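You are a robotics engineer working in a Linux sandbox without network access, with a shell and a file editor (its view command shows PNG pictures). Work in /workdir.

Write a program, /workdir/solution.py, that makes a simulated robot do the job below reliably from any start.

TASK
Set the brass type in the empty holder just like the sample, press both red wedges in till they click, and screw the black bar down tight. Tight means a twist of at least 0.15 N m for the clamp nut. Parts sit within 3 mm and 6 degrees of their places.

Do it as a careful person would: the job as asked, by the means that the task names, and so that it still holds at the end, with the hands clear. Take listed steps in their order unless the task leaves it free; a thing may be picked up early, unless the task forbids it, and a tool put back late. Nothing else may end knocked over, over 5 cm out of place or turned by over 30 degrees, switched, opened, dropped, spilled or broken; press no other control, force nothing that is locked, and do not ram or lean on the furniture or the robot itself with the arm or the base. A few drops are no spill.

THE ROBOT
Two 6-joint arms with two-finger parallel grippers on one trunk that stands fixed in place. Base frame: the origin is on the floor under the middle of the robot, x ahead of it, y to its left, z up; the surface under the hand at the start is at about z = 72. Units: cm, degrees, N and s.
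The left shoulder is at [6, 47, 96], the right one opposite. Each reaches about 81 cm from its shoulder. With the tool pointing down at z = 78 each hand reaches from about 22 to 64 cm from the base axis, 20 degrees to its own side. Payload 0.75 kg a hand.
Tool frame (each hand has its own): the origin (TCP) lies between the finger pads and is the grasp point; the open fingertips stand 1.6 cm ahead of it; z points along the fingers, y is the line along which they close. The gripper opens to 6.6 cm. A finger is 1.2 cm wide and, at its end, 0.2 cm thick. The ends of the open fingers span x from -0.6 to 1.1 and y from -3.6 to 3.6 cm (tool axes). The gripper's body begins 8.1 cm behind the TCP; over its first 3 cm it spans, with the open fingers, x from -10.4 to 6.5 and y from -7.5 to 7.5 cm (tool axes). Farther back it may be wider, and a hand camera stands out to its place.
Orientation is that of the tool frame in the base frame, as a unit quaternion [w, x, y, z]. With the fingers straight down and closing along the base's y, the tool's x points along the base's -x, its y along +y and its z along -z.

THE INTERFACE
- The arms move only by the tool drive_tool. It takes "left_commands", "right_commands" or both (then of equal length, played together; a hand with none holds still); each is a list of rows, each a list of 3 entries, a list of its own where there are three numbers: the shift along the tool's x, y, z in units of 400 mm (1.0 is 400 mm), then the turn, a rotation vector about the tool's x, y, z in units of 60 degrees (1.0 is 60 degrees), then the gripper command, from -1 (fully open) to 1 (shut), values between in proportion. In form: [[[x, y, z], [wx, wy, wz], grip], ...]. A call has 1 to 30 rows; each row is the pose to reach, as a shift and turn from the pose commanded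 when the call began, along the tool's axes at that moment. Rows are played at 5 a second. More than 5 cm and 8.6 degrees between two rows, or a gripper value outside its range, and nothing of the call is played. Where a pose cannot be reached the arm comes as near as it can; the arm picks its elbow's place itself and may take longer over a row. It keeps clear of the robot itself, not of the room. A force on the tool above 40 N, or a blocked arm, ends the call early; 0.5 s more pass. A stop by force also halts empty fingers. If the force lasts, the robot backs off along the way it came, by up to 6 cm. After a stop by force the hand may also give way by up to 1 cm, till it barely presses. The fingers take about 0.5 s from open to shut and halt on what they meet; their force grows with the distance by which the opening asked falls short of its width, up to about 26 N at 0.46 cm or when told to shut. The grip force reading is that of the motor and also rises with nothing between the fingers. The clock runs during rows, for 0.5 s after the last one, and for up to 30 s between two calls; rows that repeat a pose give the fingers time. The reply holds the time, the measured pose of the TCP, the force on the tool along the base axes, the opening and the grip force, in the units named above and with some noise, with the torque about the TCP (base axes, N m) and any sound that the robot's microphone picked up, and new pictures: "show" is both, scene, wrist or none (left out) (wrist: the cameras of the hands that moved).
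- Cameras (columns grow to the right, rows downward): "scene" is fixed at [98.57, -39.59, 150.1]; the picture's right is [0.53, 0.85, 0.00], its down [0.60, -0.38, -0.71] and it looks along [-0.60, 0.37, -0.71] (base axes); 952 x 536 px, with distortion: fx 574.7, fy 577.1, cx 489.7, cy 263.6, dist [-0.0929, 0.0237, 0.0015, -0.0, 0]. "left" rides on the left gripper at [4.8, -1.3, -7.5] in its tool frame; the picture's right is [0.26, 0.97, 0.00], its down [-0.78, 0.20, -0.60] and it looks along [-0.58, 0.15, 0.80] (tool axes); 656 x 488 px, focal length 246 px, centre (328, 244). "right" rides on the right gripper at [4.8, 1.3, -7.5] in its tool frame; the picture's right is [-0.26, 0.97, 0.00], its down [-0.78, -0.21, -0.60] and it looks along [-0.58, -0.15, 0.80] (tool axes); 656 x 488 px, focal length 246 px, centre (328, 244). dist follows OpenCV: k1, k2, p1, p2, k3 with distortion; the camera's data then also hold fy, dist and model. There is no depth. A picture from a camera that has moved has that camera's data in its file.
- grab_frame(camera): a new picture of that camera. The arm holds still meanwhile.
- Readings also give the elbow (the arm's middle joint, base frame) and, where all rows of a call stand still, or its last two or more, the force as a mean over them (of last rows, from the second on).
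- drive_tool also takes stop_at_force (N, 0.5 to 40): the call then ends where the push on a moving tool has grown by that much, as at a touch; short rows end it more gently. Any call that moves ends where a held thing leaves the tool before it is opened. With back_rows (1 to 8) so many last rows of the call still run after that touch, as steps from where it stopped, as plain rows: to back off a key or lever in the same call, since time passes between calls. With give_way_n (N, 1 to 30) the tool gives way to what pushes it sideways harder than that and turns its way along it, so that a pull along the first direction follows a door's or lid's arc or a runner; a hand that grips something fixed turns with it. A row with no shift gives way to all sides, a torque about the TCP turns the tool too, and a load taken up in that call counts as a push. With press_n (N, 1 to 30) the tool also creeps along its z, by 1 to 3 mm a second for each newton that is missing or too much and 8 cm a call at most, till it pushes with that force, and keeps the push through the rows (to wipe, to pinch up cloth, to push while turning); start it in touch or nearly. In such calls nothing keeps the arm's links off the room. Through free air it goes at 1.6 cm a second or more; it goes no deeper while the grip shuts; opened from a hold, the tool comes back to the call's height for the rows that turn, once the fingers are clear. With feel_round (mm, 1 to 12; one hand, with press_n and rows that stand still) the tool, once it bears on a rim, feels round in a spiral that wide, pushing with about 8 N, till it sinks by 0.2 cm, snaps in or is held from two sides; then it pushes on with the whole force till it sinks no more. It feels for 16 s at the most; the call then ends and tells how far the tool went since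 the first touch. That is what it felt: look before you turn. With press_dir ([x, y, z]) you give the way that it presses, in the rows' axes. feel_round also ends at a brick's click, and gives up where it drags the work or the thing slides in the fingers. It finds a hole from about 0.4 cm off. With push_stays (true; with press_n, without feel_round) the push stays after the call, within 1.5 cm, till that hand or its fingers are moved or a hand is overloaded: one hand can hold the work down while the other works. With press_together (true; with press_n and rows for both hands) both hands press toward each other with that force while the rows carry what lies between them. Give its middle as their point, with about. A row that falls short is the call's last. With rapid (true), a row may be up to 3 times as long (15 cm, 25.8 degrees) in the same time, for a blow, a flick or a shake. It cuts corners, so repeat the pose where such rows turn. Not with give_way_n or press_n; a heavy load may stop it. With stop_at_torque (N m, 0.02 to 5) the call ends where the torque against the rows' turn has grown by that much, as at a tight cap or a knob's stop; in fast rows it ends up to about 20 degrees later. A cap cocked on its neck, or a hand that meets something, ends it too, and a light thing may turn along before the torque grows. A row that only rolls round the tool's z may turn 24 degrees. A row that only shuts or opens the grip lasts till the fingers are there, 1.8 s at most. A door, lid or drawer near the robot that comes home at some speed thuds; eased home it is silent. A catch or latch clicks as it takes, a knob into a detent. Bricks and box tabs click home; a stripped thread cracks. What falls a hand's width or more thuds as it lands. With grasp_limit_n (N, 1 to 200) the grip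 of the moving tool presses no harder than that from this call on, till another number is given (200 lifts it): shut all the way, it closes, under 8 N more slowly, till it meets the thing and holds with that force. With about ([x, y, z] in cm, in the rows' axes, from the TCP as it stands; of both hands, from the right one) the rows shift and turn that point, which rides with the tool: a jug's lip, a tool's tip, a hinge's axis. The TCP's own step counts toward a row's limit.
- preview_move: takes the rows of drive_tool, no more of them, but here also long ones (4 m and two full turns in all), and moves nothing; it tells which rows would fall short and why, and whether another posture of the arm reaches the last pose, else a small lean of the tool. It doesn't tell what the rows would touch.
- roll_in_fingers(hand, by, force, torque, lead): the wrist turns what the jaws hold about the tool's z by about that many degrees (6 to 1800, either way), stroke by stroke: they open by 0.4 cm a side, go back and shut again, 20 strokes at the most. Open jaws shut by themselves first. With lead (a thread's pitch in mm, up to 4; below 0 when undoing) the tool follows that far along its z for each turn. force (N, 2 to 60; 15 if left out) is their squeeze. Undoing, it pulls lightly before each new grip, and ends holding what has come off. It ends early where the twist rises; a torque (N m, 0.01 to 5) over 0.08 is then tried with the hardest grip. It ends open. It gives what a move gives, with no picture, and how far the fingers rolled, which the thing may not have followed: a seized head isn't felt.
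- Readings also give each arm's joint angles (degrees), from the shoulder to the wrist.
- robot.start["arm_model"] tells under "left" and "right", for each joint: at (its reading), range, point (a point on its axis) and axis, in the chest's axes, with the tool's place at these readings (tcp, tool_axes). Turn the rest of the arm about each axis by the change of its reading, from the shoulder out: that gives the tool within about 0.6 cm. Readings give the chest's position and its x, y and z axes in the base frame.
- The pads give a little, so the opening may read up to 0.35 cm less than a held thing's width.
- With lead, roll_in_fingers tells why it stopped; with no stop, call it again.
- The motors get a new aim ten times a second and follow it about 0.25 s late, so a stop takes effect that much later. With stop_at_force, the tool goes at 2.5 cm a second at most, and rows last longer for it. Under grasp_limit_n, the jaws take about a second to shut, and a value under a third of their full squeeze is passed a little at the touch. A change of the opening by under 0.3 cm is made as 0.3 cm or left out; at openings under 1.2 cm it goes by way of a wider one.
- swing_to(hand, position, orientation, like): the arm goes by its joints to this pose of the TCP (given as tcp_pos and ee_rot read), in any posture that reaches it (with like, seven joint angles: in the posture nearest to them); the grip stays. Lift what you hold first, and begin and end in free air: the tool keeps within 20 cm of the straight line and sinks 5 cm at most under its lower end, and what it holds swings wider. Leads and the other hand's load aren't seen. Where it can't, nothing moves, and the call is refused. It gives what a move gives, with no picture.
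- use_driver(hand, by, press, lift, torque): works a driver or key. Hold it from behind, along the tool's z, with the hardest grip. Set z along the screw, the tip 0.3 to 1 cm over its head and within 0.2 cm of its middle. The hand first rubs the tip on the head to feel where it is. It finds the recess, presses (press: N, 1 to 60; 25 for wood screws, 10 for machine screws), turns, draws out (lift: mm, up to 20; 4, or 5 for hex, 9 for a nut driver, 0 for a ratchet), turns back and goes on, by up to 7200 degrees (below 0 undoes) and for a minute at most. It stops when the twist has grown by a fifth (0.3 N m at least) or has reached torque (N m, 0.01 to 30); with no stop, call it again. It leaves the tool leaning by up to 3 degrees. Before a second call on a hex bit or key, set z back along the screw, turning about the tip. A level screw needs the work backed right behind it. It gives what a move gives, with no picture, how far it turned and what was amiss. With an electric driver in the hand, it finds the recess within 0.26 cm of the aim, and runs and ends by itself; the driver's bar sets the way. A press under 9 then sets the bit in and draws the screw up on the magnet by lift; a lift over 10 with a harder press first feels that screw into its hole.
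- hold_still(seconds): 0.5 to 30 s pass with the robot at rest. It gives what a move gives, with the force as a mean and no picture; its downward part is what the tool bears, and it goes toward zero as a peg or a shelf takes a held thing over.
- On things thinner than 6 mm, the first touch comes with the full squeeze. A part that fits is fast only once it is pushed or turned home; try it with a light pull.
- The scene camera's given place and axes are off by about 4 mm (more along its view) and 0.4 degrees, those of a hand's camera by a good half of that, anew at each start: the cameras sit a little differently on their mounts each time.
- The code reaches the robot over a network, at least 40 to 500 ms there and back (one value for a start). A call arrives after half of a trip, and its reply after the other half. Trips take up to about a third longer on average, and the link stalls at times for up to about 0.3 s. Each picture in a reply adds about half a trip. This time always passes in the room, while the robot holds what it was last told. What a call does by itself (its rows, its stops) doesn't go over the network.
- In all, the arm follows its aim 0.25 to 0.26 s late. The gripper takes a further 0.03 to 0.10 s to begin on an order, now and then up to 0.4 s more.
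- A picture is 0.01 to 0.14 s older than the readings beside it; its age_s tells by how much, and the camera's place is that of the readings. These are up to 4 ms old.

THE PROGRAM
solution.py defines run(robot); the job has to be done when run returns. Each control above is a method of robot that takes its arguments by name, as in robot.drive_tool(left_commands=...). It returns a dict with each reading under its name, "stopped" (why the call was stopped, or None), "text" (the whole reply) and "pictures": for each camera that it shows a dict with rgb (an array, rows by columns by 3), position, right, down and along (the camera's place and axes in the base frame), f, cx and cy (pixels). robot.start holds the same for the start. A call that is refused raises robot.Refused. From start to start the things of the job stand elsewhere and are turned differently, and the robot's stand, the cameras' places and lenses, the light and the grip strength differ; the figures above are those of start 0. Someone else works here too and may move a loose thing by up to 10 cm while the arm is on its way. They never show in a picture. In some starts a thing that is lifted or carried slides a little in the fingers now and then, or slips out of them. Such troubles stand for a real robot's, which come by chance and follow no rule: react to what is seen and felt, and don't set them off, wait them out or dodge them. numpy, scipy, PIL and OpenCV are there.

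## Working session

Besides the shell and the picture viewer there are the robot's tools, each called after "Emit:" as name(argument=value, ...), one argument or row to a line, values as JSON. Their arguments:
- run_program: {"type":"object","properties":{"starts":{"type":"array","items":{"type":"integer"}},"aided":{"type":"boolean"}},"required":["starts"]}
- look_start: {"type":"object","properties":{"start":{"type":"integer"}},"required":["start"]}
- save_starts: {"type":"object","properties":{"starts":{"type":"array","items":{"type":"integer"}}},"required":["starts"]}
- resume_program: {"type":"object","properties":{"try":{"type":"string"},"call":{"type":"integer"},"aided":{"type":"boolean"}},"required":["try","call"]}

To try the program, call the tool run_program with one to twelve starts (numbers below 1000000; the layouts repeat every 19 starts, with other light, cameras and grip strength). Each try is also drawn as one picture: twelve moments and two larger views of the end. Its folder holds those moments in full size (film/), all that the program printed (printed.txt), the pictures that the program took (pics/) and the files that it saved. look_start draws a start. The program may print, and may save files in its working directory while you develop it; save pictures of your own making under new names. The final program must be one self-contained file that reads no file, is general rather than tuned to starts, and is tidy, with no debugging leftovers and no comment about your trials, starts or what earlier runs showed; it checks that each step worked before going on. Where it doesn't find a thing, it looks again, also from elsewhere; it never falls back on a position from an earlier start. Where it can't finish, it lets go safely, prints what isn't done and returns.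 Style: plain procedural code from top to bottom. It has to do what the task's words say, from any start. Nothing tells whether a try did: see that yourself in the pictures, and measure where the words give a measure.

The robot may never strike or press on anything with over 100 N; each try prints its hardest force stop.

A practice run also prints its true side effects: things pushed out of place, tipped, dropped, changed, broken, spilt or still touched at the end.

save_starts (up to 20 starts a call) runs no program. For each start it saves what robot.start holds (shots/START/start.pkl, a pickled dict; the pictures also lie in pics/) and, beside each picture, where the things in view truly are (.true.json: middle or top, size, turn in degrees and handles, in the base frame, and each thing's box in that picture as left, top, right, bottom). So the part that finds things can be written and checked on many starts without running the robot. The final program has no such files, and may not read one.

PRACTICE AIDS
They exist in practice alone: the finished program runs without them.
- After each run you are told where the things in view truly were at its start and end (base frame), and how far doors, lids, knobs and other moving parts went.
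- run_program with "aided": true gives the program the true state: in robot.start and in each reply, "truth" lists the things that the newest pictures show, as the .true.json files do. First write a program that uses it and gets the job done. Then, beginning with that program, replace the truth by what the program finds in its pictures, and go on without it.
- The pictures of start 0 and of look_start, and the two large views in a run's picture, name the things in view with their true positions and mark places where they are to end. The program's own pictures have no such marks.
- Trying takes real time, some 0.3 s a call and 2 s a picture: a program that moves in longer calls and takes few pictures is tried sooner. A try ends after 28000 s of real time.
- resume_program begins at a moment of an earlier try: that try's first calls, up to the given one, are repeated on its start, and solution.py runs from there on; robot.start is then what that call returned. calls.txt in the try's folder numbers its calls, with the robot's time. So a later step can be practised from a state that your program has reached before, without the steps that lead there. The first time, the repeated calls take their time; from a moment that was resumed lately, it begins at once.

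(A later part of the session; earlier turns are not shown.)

Emit:
run_program(
  starts=[4000,4001,4002,4003,4004,4005,4006,4007,4008,4009,4010,4011],
)

```text
start 4000: the program ran to its end; ended at 1398 s after 602 calls; force stops 0; side effects: none; picture: runs/076_start4000/film.png
truly, at the start (base frame, cm): letter k type middle [54.4, 11.9, 73.6], turned -77.0 degrees; letter e type middle [47.0, 39.8, 73.6], turned -94.0 degrees; letter e type middle [35.6, 29.8, 73.6], turned 178.0 degrees; letter p type middle [35.0, 3.3, 73.6], turned -87.0 degrees; letter s type middle [38.7, -7.7, 73.6], turned -138.0 degrees; flower type middle [39.7, 11.4, 73.6], turned 101.0 degrees; letter w type middle [54.3, -10.4, 73.6], turned 83.0 degrees; letter a type middle [46.1, 27.1, 73.6], turned 71.0 degrees; letter r type middle [39.9, 3.2, 73.6], turned 35.0 degrees; letter m type middle [34.5, 43.3, 73.6], turned 39.0 degrees; flower type middle [38.2, 20.4, 73.6], turned 103.0 degrees; clamp bar middle [38.3, -22.5, 73.2], turned -114.0 degrees; red wedge middle [52.8, 24.5, 72.8], turned -34.0 degrees; clamp nut middle [32.3, -6.6, 72.7], turned -118.0 degrees; red wedge middle [40.5, 30.9, 72.8], turned 137.0 degrees; clamp nut middle [32.8, 23.7, 72.7], turned 38.0 degrees
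truly, at the end (base frame, cm): letter k type middle [50.0, -1.9, 74.8], turned -90.0 degrees; letter e type middle [50.1, 1.8, 74.8], turned -90.0 degrees; letter e type middle [50.0, 0.0, 74.9], turned -90.0 degrees; letter p type middle [50.1, 3.7, 74.8], turned -90.0 degrees; letter s type middle [50.0, 5.7, 74.8], turned -90.0 degrees; flower type middle [50.0, 7.9, 74.9], turned 90.0 degrees; letter w type middle [45.0, -1.6, 74.9], turned -90.0 degrees; letter a type middle [45.0, 0.9, 74.8], turned -90.0 degrees; letter r type middle [45.0, 3.2, 74.8], turned -90.0 degrees; letter m type middle [45.0, 5.5, 74.9], turned -90.0 degrees; flower type middle [45.0, 7.9, 74.9], turned -90.0 degrees; clamp bar middle [47.4, 3.9, 75.1], turned -90.0 degrees; red wedge middle [45.0, 10.1, 74.4], turned 90.0 degrees; clamp nut middle [47.5, -6.2, 75.5], turned 120.0 degrees; red wedge middle [50.0, 10.1, 74.4], turned 91.0 degrees; clamp nut middle [47.5, 14.2, 75.5], turned 81.0 degrees

start 4001: the program ran to its end; ended at 1349 s after 663 calls; force stops 0; side effects: none; picture: runs/076_start4001/film.png
truly, at the start (base frame, cm): letter k type middle [29.6, 6.9, 73.6], turned -87.0 degrees; letter e type middle [36.2, -0.5, 73.6], turned -160.0 degrees; letter e type middle [41.3, 11.9, 73.6], turned 90.0 degrees; letter p type middle [40.4, 27.3, 73.6], turned 177.0 degrees; letter s type middle [47.4, 23.7, 73.6], turned 41.0 degrees; flower type middle [35.6, 28.9, 73.6], turned 149.0 degrees; letter w type middle [30.8, 0.9, 73.6], turned 166.0 degrees; letter a type middle [35.1, 16.3, 73.6], turned -80.0 degrees; letter r type middle [38.8, 22.1, 73.6], turned -21.0 degrees; letter m type middle [48.9, -1.3, 73.6], turned 88.0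 degrees; flower type middle [35.1, 6.3, 73.6], turned 45.0 degrees; clamp bar middle [34.8, -33.1, 73.2], turned -83.0 degrees; red wedge middle [29.1, 23.2, 72.8], turned -43.0 degrees; clamp nut middle [33.7, 11.7, 72.7], turned 35.0 degrees; red wedge middle [44.9, -15.0, 72.8], turned -133.0 degrees; clamp nut middle [36.1, -13.3, 72.7], turned -23.0 degrees
truly, at the end (base frame, cm): letter k type middle [45.1, -6.9, 74.8], turned -90.0 degrees; letter e type middle [45.0, -4.9, 74.9], turned -90.0 degrees; letter e type middle [45.0, -3.1, 74.9], turned -90.0 degrees; letter p type middle [45.0, -1.3, 74.9], turned -90.0 degrees; letter s type middle [45.0, 0.7, 74.9], turned -90.0 degrees; flower type middle [45.0, 2.9, 74.9], turned -90.0 degrees; letter w type middle [40.0, -6.6, 74.9], turned -90.0 degrees; letter a type middle [40.0, -4.1, 74.9], turned -90.0 degrees; letter r type middle [40.0, -1.8, 74.9], turned -90.0 degrees; letter m type middle [40.0, 0.5, 74.8], turned -90.0 degrees; flower type middle [40.0, 2.9, 74.8], turned -90.0 degrees; clamp bar middle [42.4, -1.1, 75.1], turned -90.0 degrees; red wedge middle [40.0, 5.1, 74.4], turned 89.0 degrees; clamp nut middle [42.5, 9.2, 75.5], turned 78.0 degrees; red wedge middle [45.0, 5.1, 74.4], turned 90.0 degrees; clamp nut middle [42.5, -11.2, 75.5], turned -102.0 degrees

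start 4002: the program ran to its end; ended at 1442 s after 655 calls; force stops 0; side effects: none; picture: runs/076_start4002/film.png
truly, at the start (base frame, cm): letter k type middle [39.0, 40.5, 73.6], turned -88.0 degrees; letter e type middle [42.0, 28.1, 73.6], turned -113.0 degrees; letter e type middle [47.4, 32.1, 73.6], turned -58.0 degrees; letter p type middle [38.4, 1.1, 73.6], turned -92.0 degrees; letter s type middle [53.1, 23.6, 73.6], turned 174.0 degrees; flower type middle [59.0, 8.1, 73.6], turned 89.0 degrees; letter w type middle [55.3, 15.2, 73.6], turned -16.0 degrees; letter a type middle [59.8, 37.5, 73.6], turned -120.0 degrees; letter r type middle [43.4, 20.1, 73.6], turned 97.0 degrees; letter m type middle [50.7, 37.3, 73.6], turned 42.0 degrees; flower type middle [47.0, 25.5, 73.6], turned 49.0 degrees; clamp bar middle [43.4, -15.1, 73.2], turned -74.0 degrees; red wedge middle [43.0, -0.1, 72.8], turned 34.0 degrees; clamp nut middle [59.0, -3.8, 72.7], turned -82.0 degrees; red wedge middle [41.6, 33.3, 72.8], turned 120.0 degrees; clamp nut middle [36.2, -9.3, 72.7], turned -3.0 degrees
truly, at the end (base frame, cm): letter k type middle [55.0, -6.9, 74.8], turned -90.0 degrees; letter e type middle [55.1, -5.0, 74.9], turned -90.0 degrees; letter e type middle [55.0, -3.2, 74.8], turned -90.0 degrees; letter p type middle [55.0, -1.3, 74.9], turned -90.0 degrees; letter s type middle [55.1, 0.6, 74.8], turned -90.0 degrees; flower type middle [50.0, 2.9, 74.8], turned 90.0 degrees; letter w type middle [49.9, -6.6, 74.8], turned -90.0 degrees; letter a type middle [50.0, -4.1, 74.9], turned -90.0 degrees; letter r type middle [50.0, -1.9, 74.9], turned -90.0 degrees; letter m type middle [50.0, 0.4, 74.8], turned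 -90.0 degrees; flower type middle [55.0, 2.9, 74.8], turned 90.0 degrees; clamp bar middle [52.5, -1.1, 75.1], turned -90.0 degrees; red wedge middle [50.0, 5.1, 74.4], turned 90.0 degrees; clamp nut middle [52.5, 9.2, 75.5], turned 17.0 degrees; red wedge middle [55.0, 5.1, 74.4], turned 90.0 degrees; clamp nut middle [52.5, -11.2, 75.5], turned 141.0 degrees

start 4003: the program ran to its end; ended at 2352 s after 1077 calls; force stops 0; side effects: none; picture: runs/076_start4003/film.png
truly, at the start (base frame, cm): letter k type middle [59.2, 35.2, 73.6], turned -138.0 degrees; letter e type middle [53.5, 10.2, 73.6], turned 115.0 degrees; letter e type middle [55.9, 19.2, 73.6], turned 72.0 degrees; letter p type middle [47.1, 6.5, 73.6], turned 31.0 degrees; letter s type middle [53.9, 27.1, 73.6], turned 127.0 degrees; flower type middle [47.3, 13.0, 73.6], turned 105.0 degrees; letter w type middle [49.1, 20.7, 73.6], turned 74.0 degrees; letter a type middle [59.6, 8.5, 73.6], turned 174.0 degrees; letter r type middle [44.6, 25.8, 73.6], turned -83.0 degrees; letter m type middle [63.6, 20.4, 73.6], turned 38.0 degrees; flower type middle [44.3, -8.1, 73.6], turned 169.0 degrees; clamp bar middle [51.6, -38.4, 73.2], turned -76.0 degrees; red wedge middle [45.1, -0.9, 72.8], turned 162.0 degrees; clamp nut middle [48.1, -17.3, 72.7], turned 101.0 degrees; red wedge middle [51.0, 1.8, 72.8], turned 72.0 degrees; clamp nut middle [51.3, -23.8, 72.7], turned -134.0 degrees
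truly, at the end (base frame, cm): letter k type middle [60.0, -11.9, 74.8], turned -90.0 degrees; letter e type middle [60.0, -10.0, 74.9], turned -90.0 degrees; letter e type middle [60.0, -8.2, 74.8], turned -90.0 degrees; letter p type middle [60.0, -6.3, 74.8], turned -90.0 degrees; letter s type middle [60.0, -4.4, 74.8], turned -90.0 degrees; flower type middle [54.9, -2.1, 74.8], turned 90.0 degrees; letter w type middle [55.0, -11.6, 74.8], turned -90.0 degrees; letter a type middle [55.0, -9.1, 74.8], turned -90.0 degrees; letter r type middle [55.0, -6.8, 74.9], turned -90.0 degrees; letter m type middle [55.0, -4.5, 74.9], turned -90.0 degrees; flower type middle [60.1, -2.1, 74.8], turned 90.0 degrees; clamp bar middle [57.5, -6.0, 75.1], turned -90.0 degrees; red wedge middle [60.0, 0.1, 74.4], turned 91.0 degrees; clamp nut middle [57.5, 4.2, 75.5], turned -125.0 degrees; red wedge middle [55.0, 0.1, 74.4], turned 90.0 degrees; clamp nut middle [57.5, -16.2, 75.5], turned 69.0 degrees

start 4004: the program ran to its end; ended at 1569 s after 774 calls; force stops 0; side effects: none; picture: runs/076_start4004/film.png
truly, at the start (base frame, cm): letter k type middle [45.7, 27.9, 73.6], turned 86.0 degrees; letter e type middle [51.1, -9.4, 73.6], turned -147.0 degrees; letter e type middle [43.3, 1.6, 73.6], turned -151.0 degrees; letter p type middle [45.1, 39.8, 73.6], turned -83.0 degrees; letter s type middle [57.8, 13.6, 73.6], turned -16.0 degrees; flower type middle [53.5, 40.7, 73.6], turned 21.0 degrees; letter w type middle [49.2, 12.4, 73.6], turned 176.0 degrees; letter a type middle [64.4, 33.8, 73.6], turned 109.0 degrees; letter r type middle [53.2, 31.4, 73.6], turned -69.0 degrees; letter m type middle [60.1, 28.7, 73.6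], turned -92.0 degrees; flower type middle [51.6, 17.8, 73.6], turned -144.0 degrees; clamp bar middle [46.0, -27.5, 73.2], turned -102.0 degrees; red wedge middle [63.2, 15.5, 72.8], turned -123.0 degrees; clamp nut middle [45.8, 18.7, 72.7], turned 22.0 degrees; red wedge middle [48.8, 7.7, 72.8], turned 86.0 degrees; clamp nut middle [53.3, -26.2, 72.7], turned 144.0 degrees
truly, at the end (base frame, cm): letter k type middle [60.0, -6.9, 74.8], turned -90.0 degrees; letter e type middle [60.0, -4.9, 74.8], turned -90.0 degrees; letter e type middle [60.1, -3.1, 74.8], turned -90.0 degrees; letter p type middle [60.1, -1.3, 74.9], turned -90.0 degrees; letter s type middle [60.1, 0.7, 74.8], turned -90.0 degrees; flower type middle [60.1, 2.9, 74.8], turned -90.0 degrees; letter w type middle [55.0, -6.6, 74.8], turned -90.0 degrees; letter a type middle [55.0, -4.1, 74.8], turned -90.0 degrees; letter r type middle [54.9, -1.8, 74.9], turned -90.0 degrees; letter m type middle [55.0, 0.5, 74.9], turned -90.0 degrees; flower type middle [54.9, 2.9, 74.9], turned 90.0 degrees; clamp bar middle [57.5, -1.0, 75.1], turned -90.0 degrees; red wedge middle [55.0, 5.1, 74.4], turned 90.0 degrees; clamp nut middle [57.5, 9.2, 75.5], turned -121.0 degrees; red wedge middle [60.0, 5.1, 74.4], turned 91.0 degrees; clamp nut middle [57.5, -11.2, 75.5], turned 139.0 degrees

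start 4005: the program ran to its end; ended at 1493 s after 624 calls; force stops 0; side effects: none; picture: runs/076_start4005/film.png
truly, at the start (base frame, cm): letter k type middle [47.0, 32.6, 73.6], turned 25.0 degrees; letter e type middle [49.0, -10.3, 73.6], turned 9.0 degrees; letter e type middle [45.5, 22.3, 73.6], turned 71.0 degrees; letter p type middle [40.7, 36.2, 73.6], turned 26.0 degrees; letter s type middle [36.9, 16.9, 73.6], turned 122.0 degrees; flower type middle [38.8, 45.4, 73.6], turned 175.0 degrees; letter w type middle [33.7, -0.3, 73.6], turned 15.0 degrees; letter a type middle [36.6, 30.6, 73.6], turned 44.0 degrees; letter r type middle [41.6, 27.6, 73.6], turned 37.0 degrees; letter m type middle [52.5, 35.7, 73.6], turned 124.0 degrees; flower type middle [36.6, 8.4, 73.6], turned -93.0 degrees; clamp bar middle [41.4, -17.3, 73.2], turned 91.0 degrees; red wedge middle [54.0, 25.0, 72.8], turned -54.0 degrees; clamp nut middle [41.1, 4.7, 72.7], turned -13.0 degrees; red wedge middle [34.0, -9.4, 72.8], turned 133.0 degrees; clamp nut middle [35.8, -15.0, 72.7], turned -83.0 degrees
truly, at the end (base frame, cm): letter k type middle [50.1, -1.9, 74.8], turned -90.0 degrees; letter e type middle [50.0, 1.8, 74.9], turned -90.0 degrees; letter e type middle [50.0, 0.0, 74.9], turned -90.0 degrees; letter p type middle [50.0, 3.7, 74.8], turned -90.0 degrees; letter s type middle [50.0, 5.6, 74.8], turned -90.0 degrees; flower type middle [50.0, 7.9, 74.8], turned -90.0 degrees; letter w type middle [45.0, -1.6, 74.8], turned -90.0 degrees; letter a type middle [45.0, 0.9, 74.9], turned -90.0 degrees; letter r type middle [45.0, 3.2, 74.8], turned -90.0 degrees; letter m type middle [45.0, 5.5, 74.9], turned -90.0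 degrees; flower type middle [45.0, 7.9, 74.8], turned -90.0 degrees; clamp bar middle [47.4, 3.9, 75.1], turned 90.0 degrees; red wedge middle [50.0, 10.1, 74.4], turned 90.0 degrees; clamp nut middle [47.5, 14.2, 75.5], turned 163.0 degrees; red wedge middle [45.0, 10.1, 74.4], turned 90.0 degrees; clamp nut middle [47.5, -6.2, 75.5], turned 166.0 degrees

start 4006: the program ran to its end; ended at 1818 s after 817 calls; force stops 0; side effects: none; picture: runs/076_start4006/film.png
truly, at the start (base frame, cm): letter k type middle [48.2, 39.4, 73.6], turned -73.0 degrees; letter e type middle [61.2, -15.9, 73.6], turned -166.0 degrees; letter e type middle [54.7, 28.4, 73.6], turned -100.0 degrees; letter p type middle [52.1, 33.3, 73.6], turned -15.0 degrees; letter s type middle [57.1, 37.9, 73.6], turned -11.0 degrees; flower type middle [58.9, 20.9, 73.6], turned 153.0 degrees; letter w type middle [50.1, 28.4, 73.6], turned -84.0 degrees; letter a type middle [49.5, 5.7, 73.6], turned -6.0 degrees; letter r type middle [50.9, -4.3, 73.6], turned -164.0 degrees; letter m type middle [45.8, 11.8, 73.6], turned 54.0 degrees; flower type middle [43.9, 2.7, 73.6], turned 150.0 degrees; clamp bar middle [47.8, -27.5, 73.2], turned -89.0 degrees; red wedge middle [53.0, -18.9, 72.8], turned -17.0 degrees; clamp nut middle [52.6, -28.7, 72.7], turned -107.0 degrees; red wedge middle [44.5, -11.8, 72.8], turned -34.0 degrees; clamp nut middle [49.4, -11.9, 72.7], turned -153.0 degrees
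truly, at the end (base frame, cm): letter k type middle [60.0, -6.9, 74.9], turned -90.0 degrees; letter e type middle [60.0, -4.9, 74.9], turned -89.0 degrees; letter e type middle [60.0, -3.1, 74.9], turned -89.0 degrees; letter p type middle [60.0, -1.3, 74.8], turned -89.0 degrees; letter s type middle [60.1, 0.7, 74.8], turned -89.0 degrees; flower type middle [60.0, 2.9, 74.9], turned 91.0 degrees; letter w type middle [55.0, -6.6, 74.8], turned -90.0 degrees; letter a type middle [55.0, -4.1, 74.8], turned -90.0 degrees; letter r type middle [55.0, -1.8, 74.9], turned -90.0 degrees; letter m type middle [55.0, 0.5, 74.9], turned -90.0 degrees; flower type middle [54.9, 2.9, 74.8], turned 90.0 degrees; clamp bar middle [57.5, -1.0, 75.1], turned -90.0 degrees; red wedge middle [55.0, 5.1, 74.4], turned 91.0 degrees; clamp nut middle [57.5, 9.2, 75.5], turned -35.0 degrees; red wedge middle [60.0, 5.1, 74.4], turned 91.0 degrees; clamp nut middle [57.5, -11.2, 75.5], turned -172.0 degrees

start 4007: the program ran to its end; ended at 1376 s after 660 calls; force stops 0; side effects: none; picture: runs/076_start4007/film.png
truly, at the start (base frame, cm): letter k type middle [57.9, 17.4, 73.6], turned -160.0 degrees; letter e type middle [44.1, -0.6, 73.6], turned -104.0 degrees; letter e type middle [39.3, 18.6, 73.6], turned -71.0 degrees; letter p type middle [47.8, 16.2, 73.6], turned 159.0 degrees; letter s type middle [46.8, 38.6, 73.6], turned 87.0 degrees; flower type middle [41.5, 30.8, 73.6], turned -69.0 degrees; letter w type middle [60.4, 29.8, 73.6], turned 161.0 degrees; letter a type middle [48.2, 30.5, 73.6], turned -30.0 degrees; letter r type middle [43.5, -6.5, 73.6], turned 172.0 degrees; letter m type middle [41.1, 40.4, 73.6],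 turned 73.0 degrees; flower type middle [39.6, 12.7, 73.6], turned 38.0 degrees; clamp bar middle [44.4, -27.1, 73.2], turned -82.0 degrees; red wedge middle [50.9, -15.2, 72.8], turned -49.0 degrees; clamp nut middle [39.4, -12.6, 72.7], turned -151.0 degrees; red wedge middle [53.2, 15.7, 72.8], turned -163.0 degrees; clamp nut middle [58.5, -7.9, 72.7], turned 168.0 degrees
truly, at the end (base frame, cm): letter k type middle [55.0, -6.9, 74.8], turned -90.0 degrees; letter e type middle [55.0, -5.0, 74.8], turned -90.0 degrees; letter e type middle [55.1, -3.2, 74.9], turned -90.0 degrees; letter p type middle [55.1, -1.3, 74.9], turned -90.0 degrees; letter s type middle [55.0, 0.6, 74.8], turned -90.0 degrees; flower type middle [50.0, 2.9, 74.9], turned 90.0 degrees; letter w type middle [50.0, -6.6, 74.9], turned -90.0 degrees; letter a type middle [49.9, -4.1, 74.9], turned -90.0 degrees; letter r type middle [50.0, -1.9, 74.8], turned -90.0 degrees; letter m type middle [50.0, 0.4, 74.8], turned -90.0 degrees; flower type middle [55.0, 2.9, 74.8], turned 90.0 degrees; clamp bar middle [52.5, -1.0, 75.1], turned -90.0 degrees; red wedge middle [50.0, 5.1, 74.4], turned 90.0 degrees; clamp nut middle [52.5, -11.2, 75.5], turned 97.0 degrees; red wedge middle [55.0, 5.1, 74.4], turned 91.0 degrees; clamp nut middle [52.5, 9.2, 75.5], turned -50.0 degrees

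start 4008: the program ran to its end; ended at 1800 s after 913 calls; force stops 0; side effects: none; picture: runs/076_start4008/film.png
truly, at the start (base frame, cm): letter k type middle [54.0, 34.2, 73.6], turned 26.0 degrees; letter e type middle [60.1, 21.5, 73.6], turned 163.0 degrees; letter e type middle [46.6, 34.0, 73.6], turned 24.0 degrees; letter p type middle [57.2, 7.5, 73.6], turned -5.0 degrees; letter s type middle [63.1, 8.9, 73.6], turned 13.0 degrees; flower type middle [50.4, 13.3, 73.6], turned -96.0 degrees; letter w type middle [50.0, -1.5, 73.6], turned -163.0 degrees; letter a type middle [53.7, 21.9, 73.6], turned 80.0 degrees; letter r type middle [44.0, 24.4, 73.6], turned 72.0 degrees; letter m type middle [44.3, 5.5, 73.6], turned 127.0 degrees; flower type middle [52.5, 8.3, 73.6], turned -48.0 degrees; clamp bar middle [47.2, -39.2, 73.2], turned 117.0 degrees; red wedge middle [47.2, -8.6, 72.8], turned -84.0 degrees; clamp nut middle [48.4, -16.3, 72.7], turned -54.0 degrees; red wedge middle [43.1, -8.2, 72.8], turned 1.0 degrees; clamp nut middle [48.6, -24.5, 72.7], turned -37.0 degrees
truly, at the end (base frame, cm): letter k type middle [60.0, -11.9, 74.8], turned -90.0 degrees; letter e type middle [60.0, -8.2, 74.9], turned -90.0 degrees; letter e type middle [60.0, -10.0, 74.8], turned -90.0 degrees; letter p type middle [60.0, -6.3, 74.9], turned -90.0 degrees; letter s type middle [60.1, -4.4, 74.8], turned -90.0 degrees; flower type middle [54.9, -2.1, 74.9], turned -90.0 degrees; letter w type middle [55.0, -11.6, 74.9], turned -90.0 degrees; letter a type middle [54.9, -9.1, 74.9], turned -90.0 degrees; letter r type middle [54.9, -6.9, 74.8], turned -90.0 degrees; letter m type middle [55.0, -4.5, 74.9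], turned -90.0 degrees; flower type middle [60.1, -2.1, 74.8], turned -90.0 degrees; clamp bar middle [57.5, -6.0, 75.1], turned 90.0 degrees; red wedge middle [60.0, 0.1, 74.4], turned 90.0 degrees; clamp nut middle [57.5, 4.2, 75.5], turned -28.0 degrees; red wedge middle [55.0, 0.1, 74.4], turned 90.0 degrees; clamp nut middle [57.5, -16.2, 75.5], turned 108.0 degrees

start 4009: the program ran to its end; ended at 1659 s after 753 calls; force stops 0; side effects: none; picture: runs/076_start4009/film.png
truly, at the start (base frame, cm): letter k type middle [48.8, 33.0, 73.6], turned 175.0 degrees; letter e type middle [43.9, 7.5, 73.6], turned -46.0 degrees; letter e type middle [57.2, 16.9, 73.6], turned -118.0 degrees; letter p type middle [40.0, 40.9, 73.6], turned -3.0 degrees; letter s type middle [50.9, 22.5, 73.6], turned -107.0 degrees; flower type middle [59.9, 33.1, 73.6], turned -96.0 degrees; letter w type middle [38.0, 25.3, 73.6], turned -77.0 degrees; letter a type middle [37.9, 35.3, 73.6], turned -175.0 degrees; letter r type middle [39.3, -3.6, 73.6], turned -93.0 degrees; letter m type middle [43.1, 33.5, 73.6], turned 43.0 degrees; flower type middle [45.6, -8.7, 73.6], turned -139.0 degrees; clamp bar middle [43.8, -34.2, 73.2], turned -87.0 degrees; red wedge middle [59.2, -3.5, 72.8], turned 127.0 degrees; clamp nut middle [48.4, -14.9, 72.7], turned 118.0 degrees; red wedge middle [38.9, 6.7, 72.8], turned -28.0 degrees; clamp nut middle [38.0, -29.5, 72.7], turned -86.0 degrees
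truly, at the end (base frame, cm): letter k type middle [55.1, -6.9, 74.8], turned -90.0 degrees; letter e type middle [55.1, -3.1, 74.9], turned -90.0 degrees; letter e type middle [55.1, -4.9, 74.9], turned -90.0 degrees; letter p type middle [55.1, -1.3, 74.9], turned -90.0 degrees; letter s type middle [55.0, 0.7, 74.8], turned -90.0 degrees; flower type middle [55.1, 2.9, 74.8], turned -90.0 degrees; letter w type middle [50.0, -6.6, 74.8], turned -90.0 degrees; letter a type middle [50.0, -4.1, 74.8], turned -90.0 degrees; letter r type middle [49.9, -1.8, 74.8], turned -90.0 degrees; letter m type middle [49.9, 0.5, 74.9], turned -90.0 degrees; flower type middle [49.9, 2.9, 74.8], turned -90.0 degrees; clamp bar middle [52.5, -1.0, 75.1], turned -90.0 degrees; red wedge middle [50.0, 5.1, 74.4], turned 91.0 degrees; clamp nut middle [52.5, 9.2, 75.5], turned 162.0 degrees; red wedge middle [55.0, 5.1, 74.4], turned 90.0 degrees; clamp nut middle [52.5, -11.2, 75.5], turned 116.0 degrees

start 4010: the program ran to its end; ended at 1581 s after 621 calls; force stops 0; side effects: none; picture: runs/076_start4010/film.png
truly, at the start (base frame, cm): letter k type middle [38.2, 29.0, 73.6], turned 27.0 degrees; letter e type middle [55.3, 38.6, 73.6], turned -100.0 degrees; letter e type middle [42.8, 12.6, 73.6], turned -177.0 degrees; letter p type middle [55.8, 33.7, 73.6], turned 156.0 degrees; letter s type middle [42.9, 27.2, 73.6], turned 11.0 degrees; flower type middle [44.3, 36.4, 73.6], turned 82.0 degrees; letter w type middle [39.0, 2.7, 73.6], turned -70.0 degrees; letter a type middle [47.2, 15.8, 73.6], turned 137.0 degrees; letter r type middle [48.9, 39.0, 73.6], turned 88.0 degrees; letter m type middle [47.7, 27.1, 73.6], turned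 -2.0 degrees; flower type middle [35.7, 18.2, 73.6], turned 4.0 degrees; clamp bar middle [41.5, -31.4, 73.2], turned -92.0 degrees; red wedge middle [34.5, -11.2, 72.8], turned 21.0 degrees; clamp nut middle [32.1, -4.1, 72.7], turned 33.0 degrees; red wedge middle [37.8, 11.8, 72.8], turned 44.0 degrees; clamp nut middle [36.5, -6.5, 72.7], turned 23.0 degrees
truly, at the end (base frame, cm): letter k type middle [50.0, -6.9, 74.8], turned -90.0 degrees; letter e type middle [50.0, -5.0, 74.9], turned -90.0 degrees; letter e type middle [50.0, -3.2, 74.8], turned -90.0 degrees; letter p type middle [50.1, -1.3, 74.8], turned -90.0 degrees; letter s type middle [50.1, 0.6, 74.8], turned -90.0 degrees; flower type middle [45.0, 2.9, 74.8], turned -90.0 degrees; letter w type middle [45.0, -6.6, 74.8], turned -90.0 degrees; letter a type middle [44.9, -4.1, 74.9], turned -90.0 degrees; letter r type middle [44.9, -1.8, 74.8], turned -90.0 degrees; letter m type middle [45.0, 0.5, 74.8], turned -90.0 degrees; flower type middle [50.1, 2.9, 74.9], turned 90.0 degrees; clamp bar middle [47.5, -1.1, 75.1], turned -90.0 degrees; red wedge middle [45.0, 5.1, 74.4], turned 89.0 degrees; clamp nut middle [47.5, 9.2, 75.5], turned 14.0 degrees; red wedge middle [50.0, 5.1, 74.4], turned 90.0 degrees; clamp nut middle [47.5, -11.2, 75.5], turned -73.0 degrees

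start 4011: the program ran to its end; ended at 1530 s after 718 calls; force stops 0; side effects: none; picture: runs/076_start4011/film.png
truly, at the start (base frame, cm): letter k type middle [44.3, -1.4, 73.6], turned 20.0 degrees; letter e type middle [58.9, -9.1, 73.6], turned -6.0 degrees; letter e type middle [47.5, 38.2, 73.6], turned 112.0 degrees; letter p type middle [48.7, 31.8, 73.6], turned 126.0 degrees; letter s type middle [42.6, -14.4, 73.6], turned 73.0 degrees; flower type middle [51.4, 25.2, 73.6], turned 57.0 degrees; letter w type middle [47.4, 13.5, 73.6], turned -177.0 degrees; letter a type middle [56.1, 32.5, 73.6], turned -6.0 degrees; letter r type middle [41.7, 11.7, 73.6], turned 102.0 degrees; letter m type middle [58.0, 13.4, 73.6], turned -116.0 degrees; flower type middle [39.5, 4.4, 73.6], turned -26.0 degrees; clamp bar middle [43.8, -30.8, 73.2], turned -88.0 degrees; red wedge middle [41.7, 20.7, 72.8], turned -152.0 degrees; clamp nut middle [38.3, -24.4, 72.7], turned 167.0 degrees; red wedge middle [42.9, 28.8, 72.8], turned 18.0 degrees; clamp nut middle [48.2, -14.8, 72.7], turned -86.0 degrees
truly, at the end (base frame, cm): letter k type middle [55.0, -6.9, 74.8], turned -90.0 degrees; letter e type middle [55.0, -3.1, 74.8], turned -90.0 degrees; letter e type middle [55.1, -4.9, 74.9], turned -90.0 degrees; letter p type middle [55.0, -1.3, 74.8], turned -90.0 degrees; letter s type middle [55.0, 0.7, 74.8], turned -90.0 degrees; flower type middle [55.0, 2.9, 74.8], turned -90.0 degrees; letter w type middle [50.0, -6.6, 74.8], turned -90.0 degrees; letter a type middle [50.0, -4.1, 74.9], turned -90.0 degrees; letter r type middle [49.9, -1.8, 74.8], turned -90.0 degrees; letter m type middle [50.0, 0.5, 74.8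], turned -90.0 degrees; flower type middle [50.0, 2.9, 74.9], turned -90.0 degrees; clamp bar middle [52.5, -1.0, 75.1], turned -90.0 degrees; red wedge middle [50.0, 5.1, 74.4], turned 90.0 degrees; clamp nut middle [52.5, -11.2, 75.5], turned -33.0 degrees; red wedge middle [55.0, 5.1, 74.4], turned 90.0 degrees; clamp nut middle [52.5, 9.2, 75.5], turned -102.0 degrees
```

```bash
cd /workdir; ls runs/076_start4003; wc -c runs/076_*/printed.txt | tail -13; cat runs/076_*/printed.txt | head; sed -n '1,6p' runs/076_start4003/calls.txt | cut -c1-200; for d in runs/076_*; do echo "$(basename $d) slips $(grep -c 'left the tool' $d/calls.txt) snaps $(grep -c -i 'snap\|click' $d/calls.txt) thuds $(grep -c -i thud $d/calls.txt)"; done; cut -d' ' -f1- runs/076_start4003/calls.txt | sed 's/[0-9.]\+//g' | sort | uniq -c | sort -rn | head -8 | cut -c1-160
```

```text
calls.txt
film
film.png
pics
printed.txt
solution.py
0 runs/076_start4000/printed.txt
0 runs/076_start4001/printed.txt
0 runs/076_start4002/printed.txt
0 runs/076_start4003/printed.txt
0 runs/076_start4004/printed.txt
0 runs/076_start4005/printed.txt
0 runs/076_start4006/printed.txt
0 runs/076_start4007/printed.txt
0 runs/076_start4008/printed.txt
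0 runs/076_start4009/printed.txt
0 runs/076_start4010/printed.txt
0 runs/076_start4011/printed.txt
0 total
1 0.9 s swing_to
2 1.9 s swing_to
3 3.9 s drive_tool
4 5.4 s drive_tool
5 9.2 s drive_tool
6 12.4 s drive_tool
076_start4000 slips 0 snaps 0 thuds 0
076_start4001 slips 0 snaps 0 thuds 0
076_start4002 slips 0 snaps 0 thuds 0
076_start4003 slips 0 snaps 0 thuds 0
076_start4004 slips 0 snaps 0 thuds 0
076_start4005 slips 0 snaps 0 thuds 0
076_start4006 slips 0 snaps 0 thuds 0
076_start4007 slips 0 snaps 0 thuds 0
076_start4008 slips 0 snaps 0 thuds 0
076_start4009 slips 0 snaps 0 thuds 0
076_start4010 slips 0 snaps 0 thuds 0
076_start4011 slips 0 snaps 0 thuds 0
   1075   s drive_tool
      2   s swing_to
```

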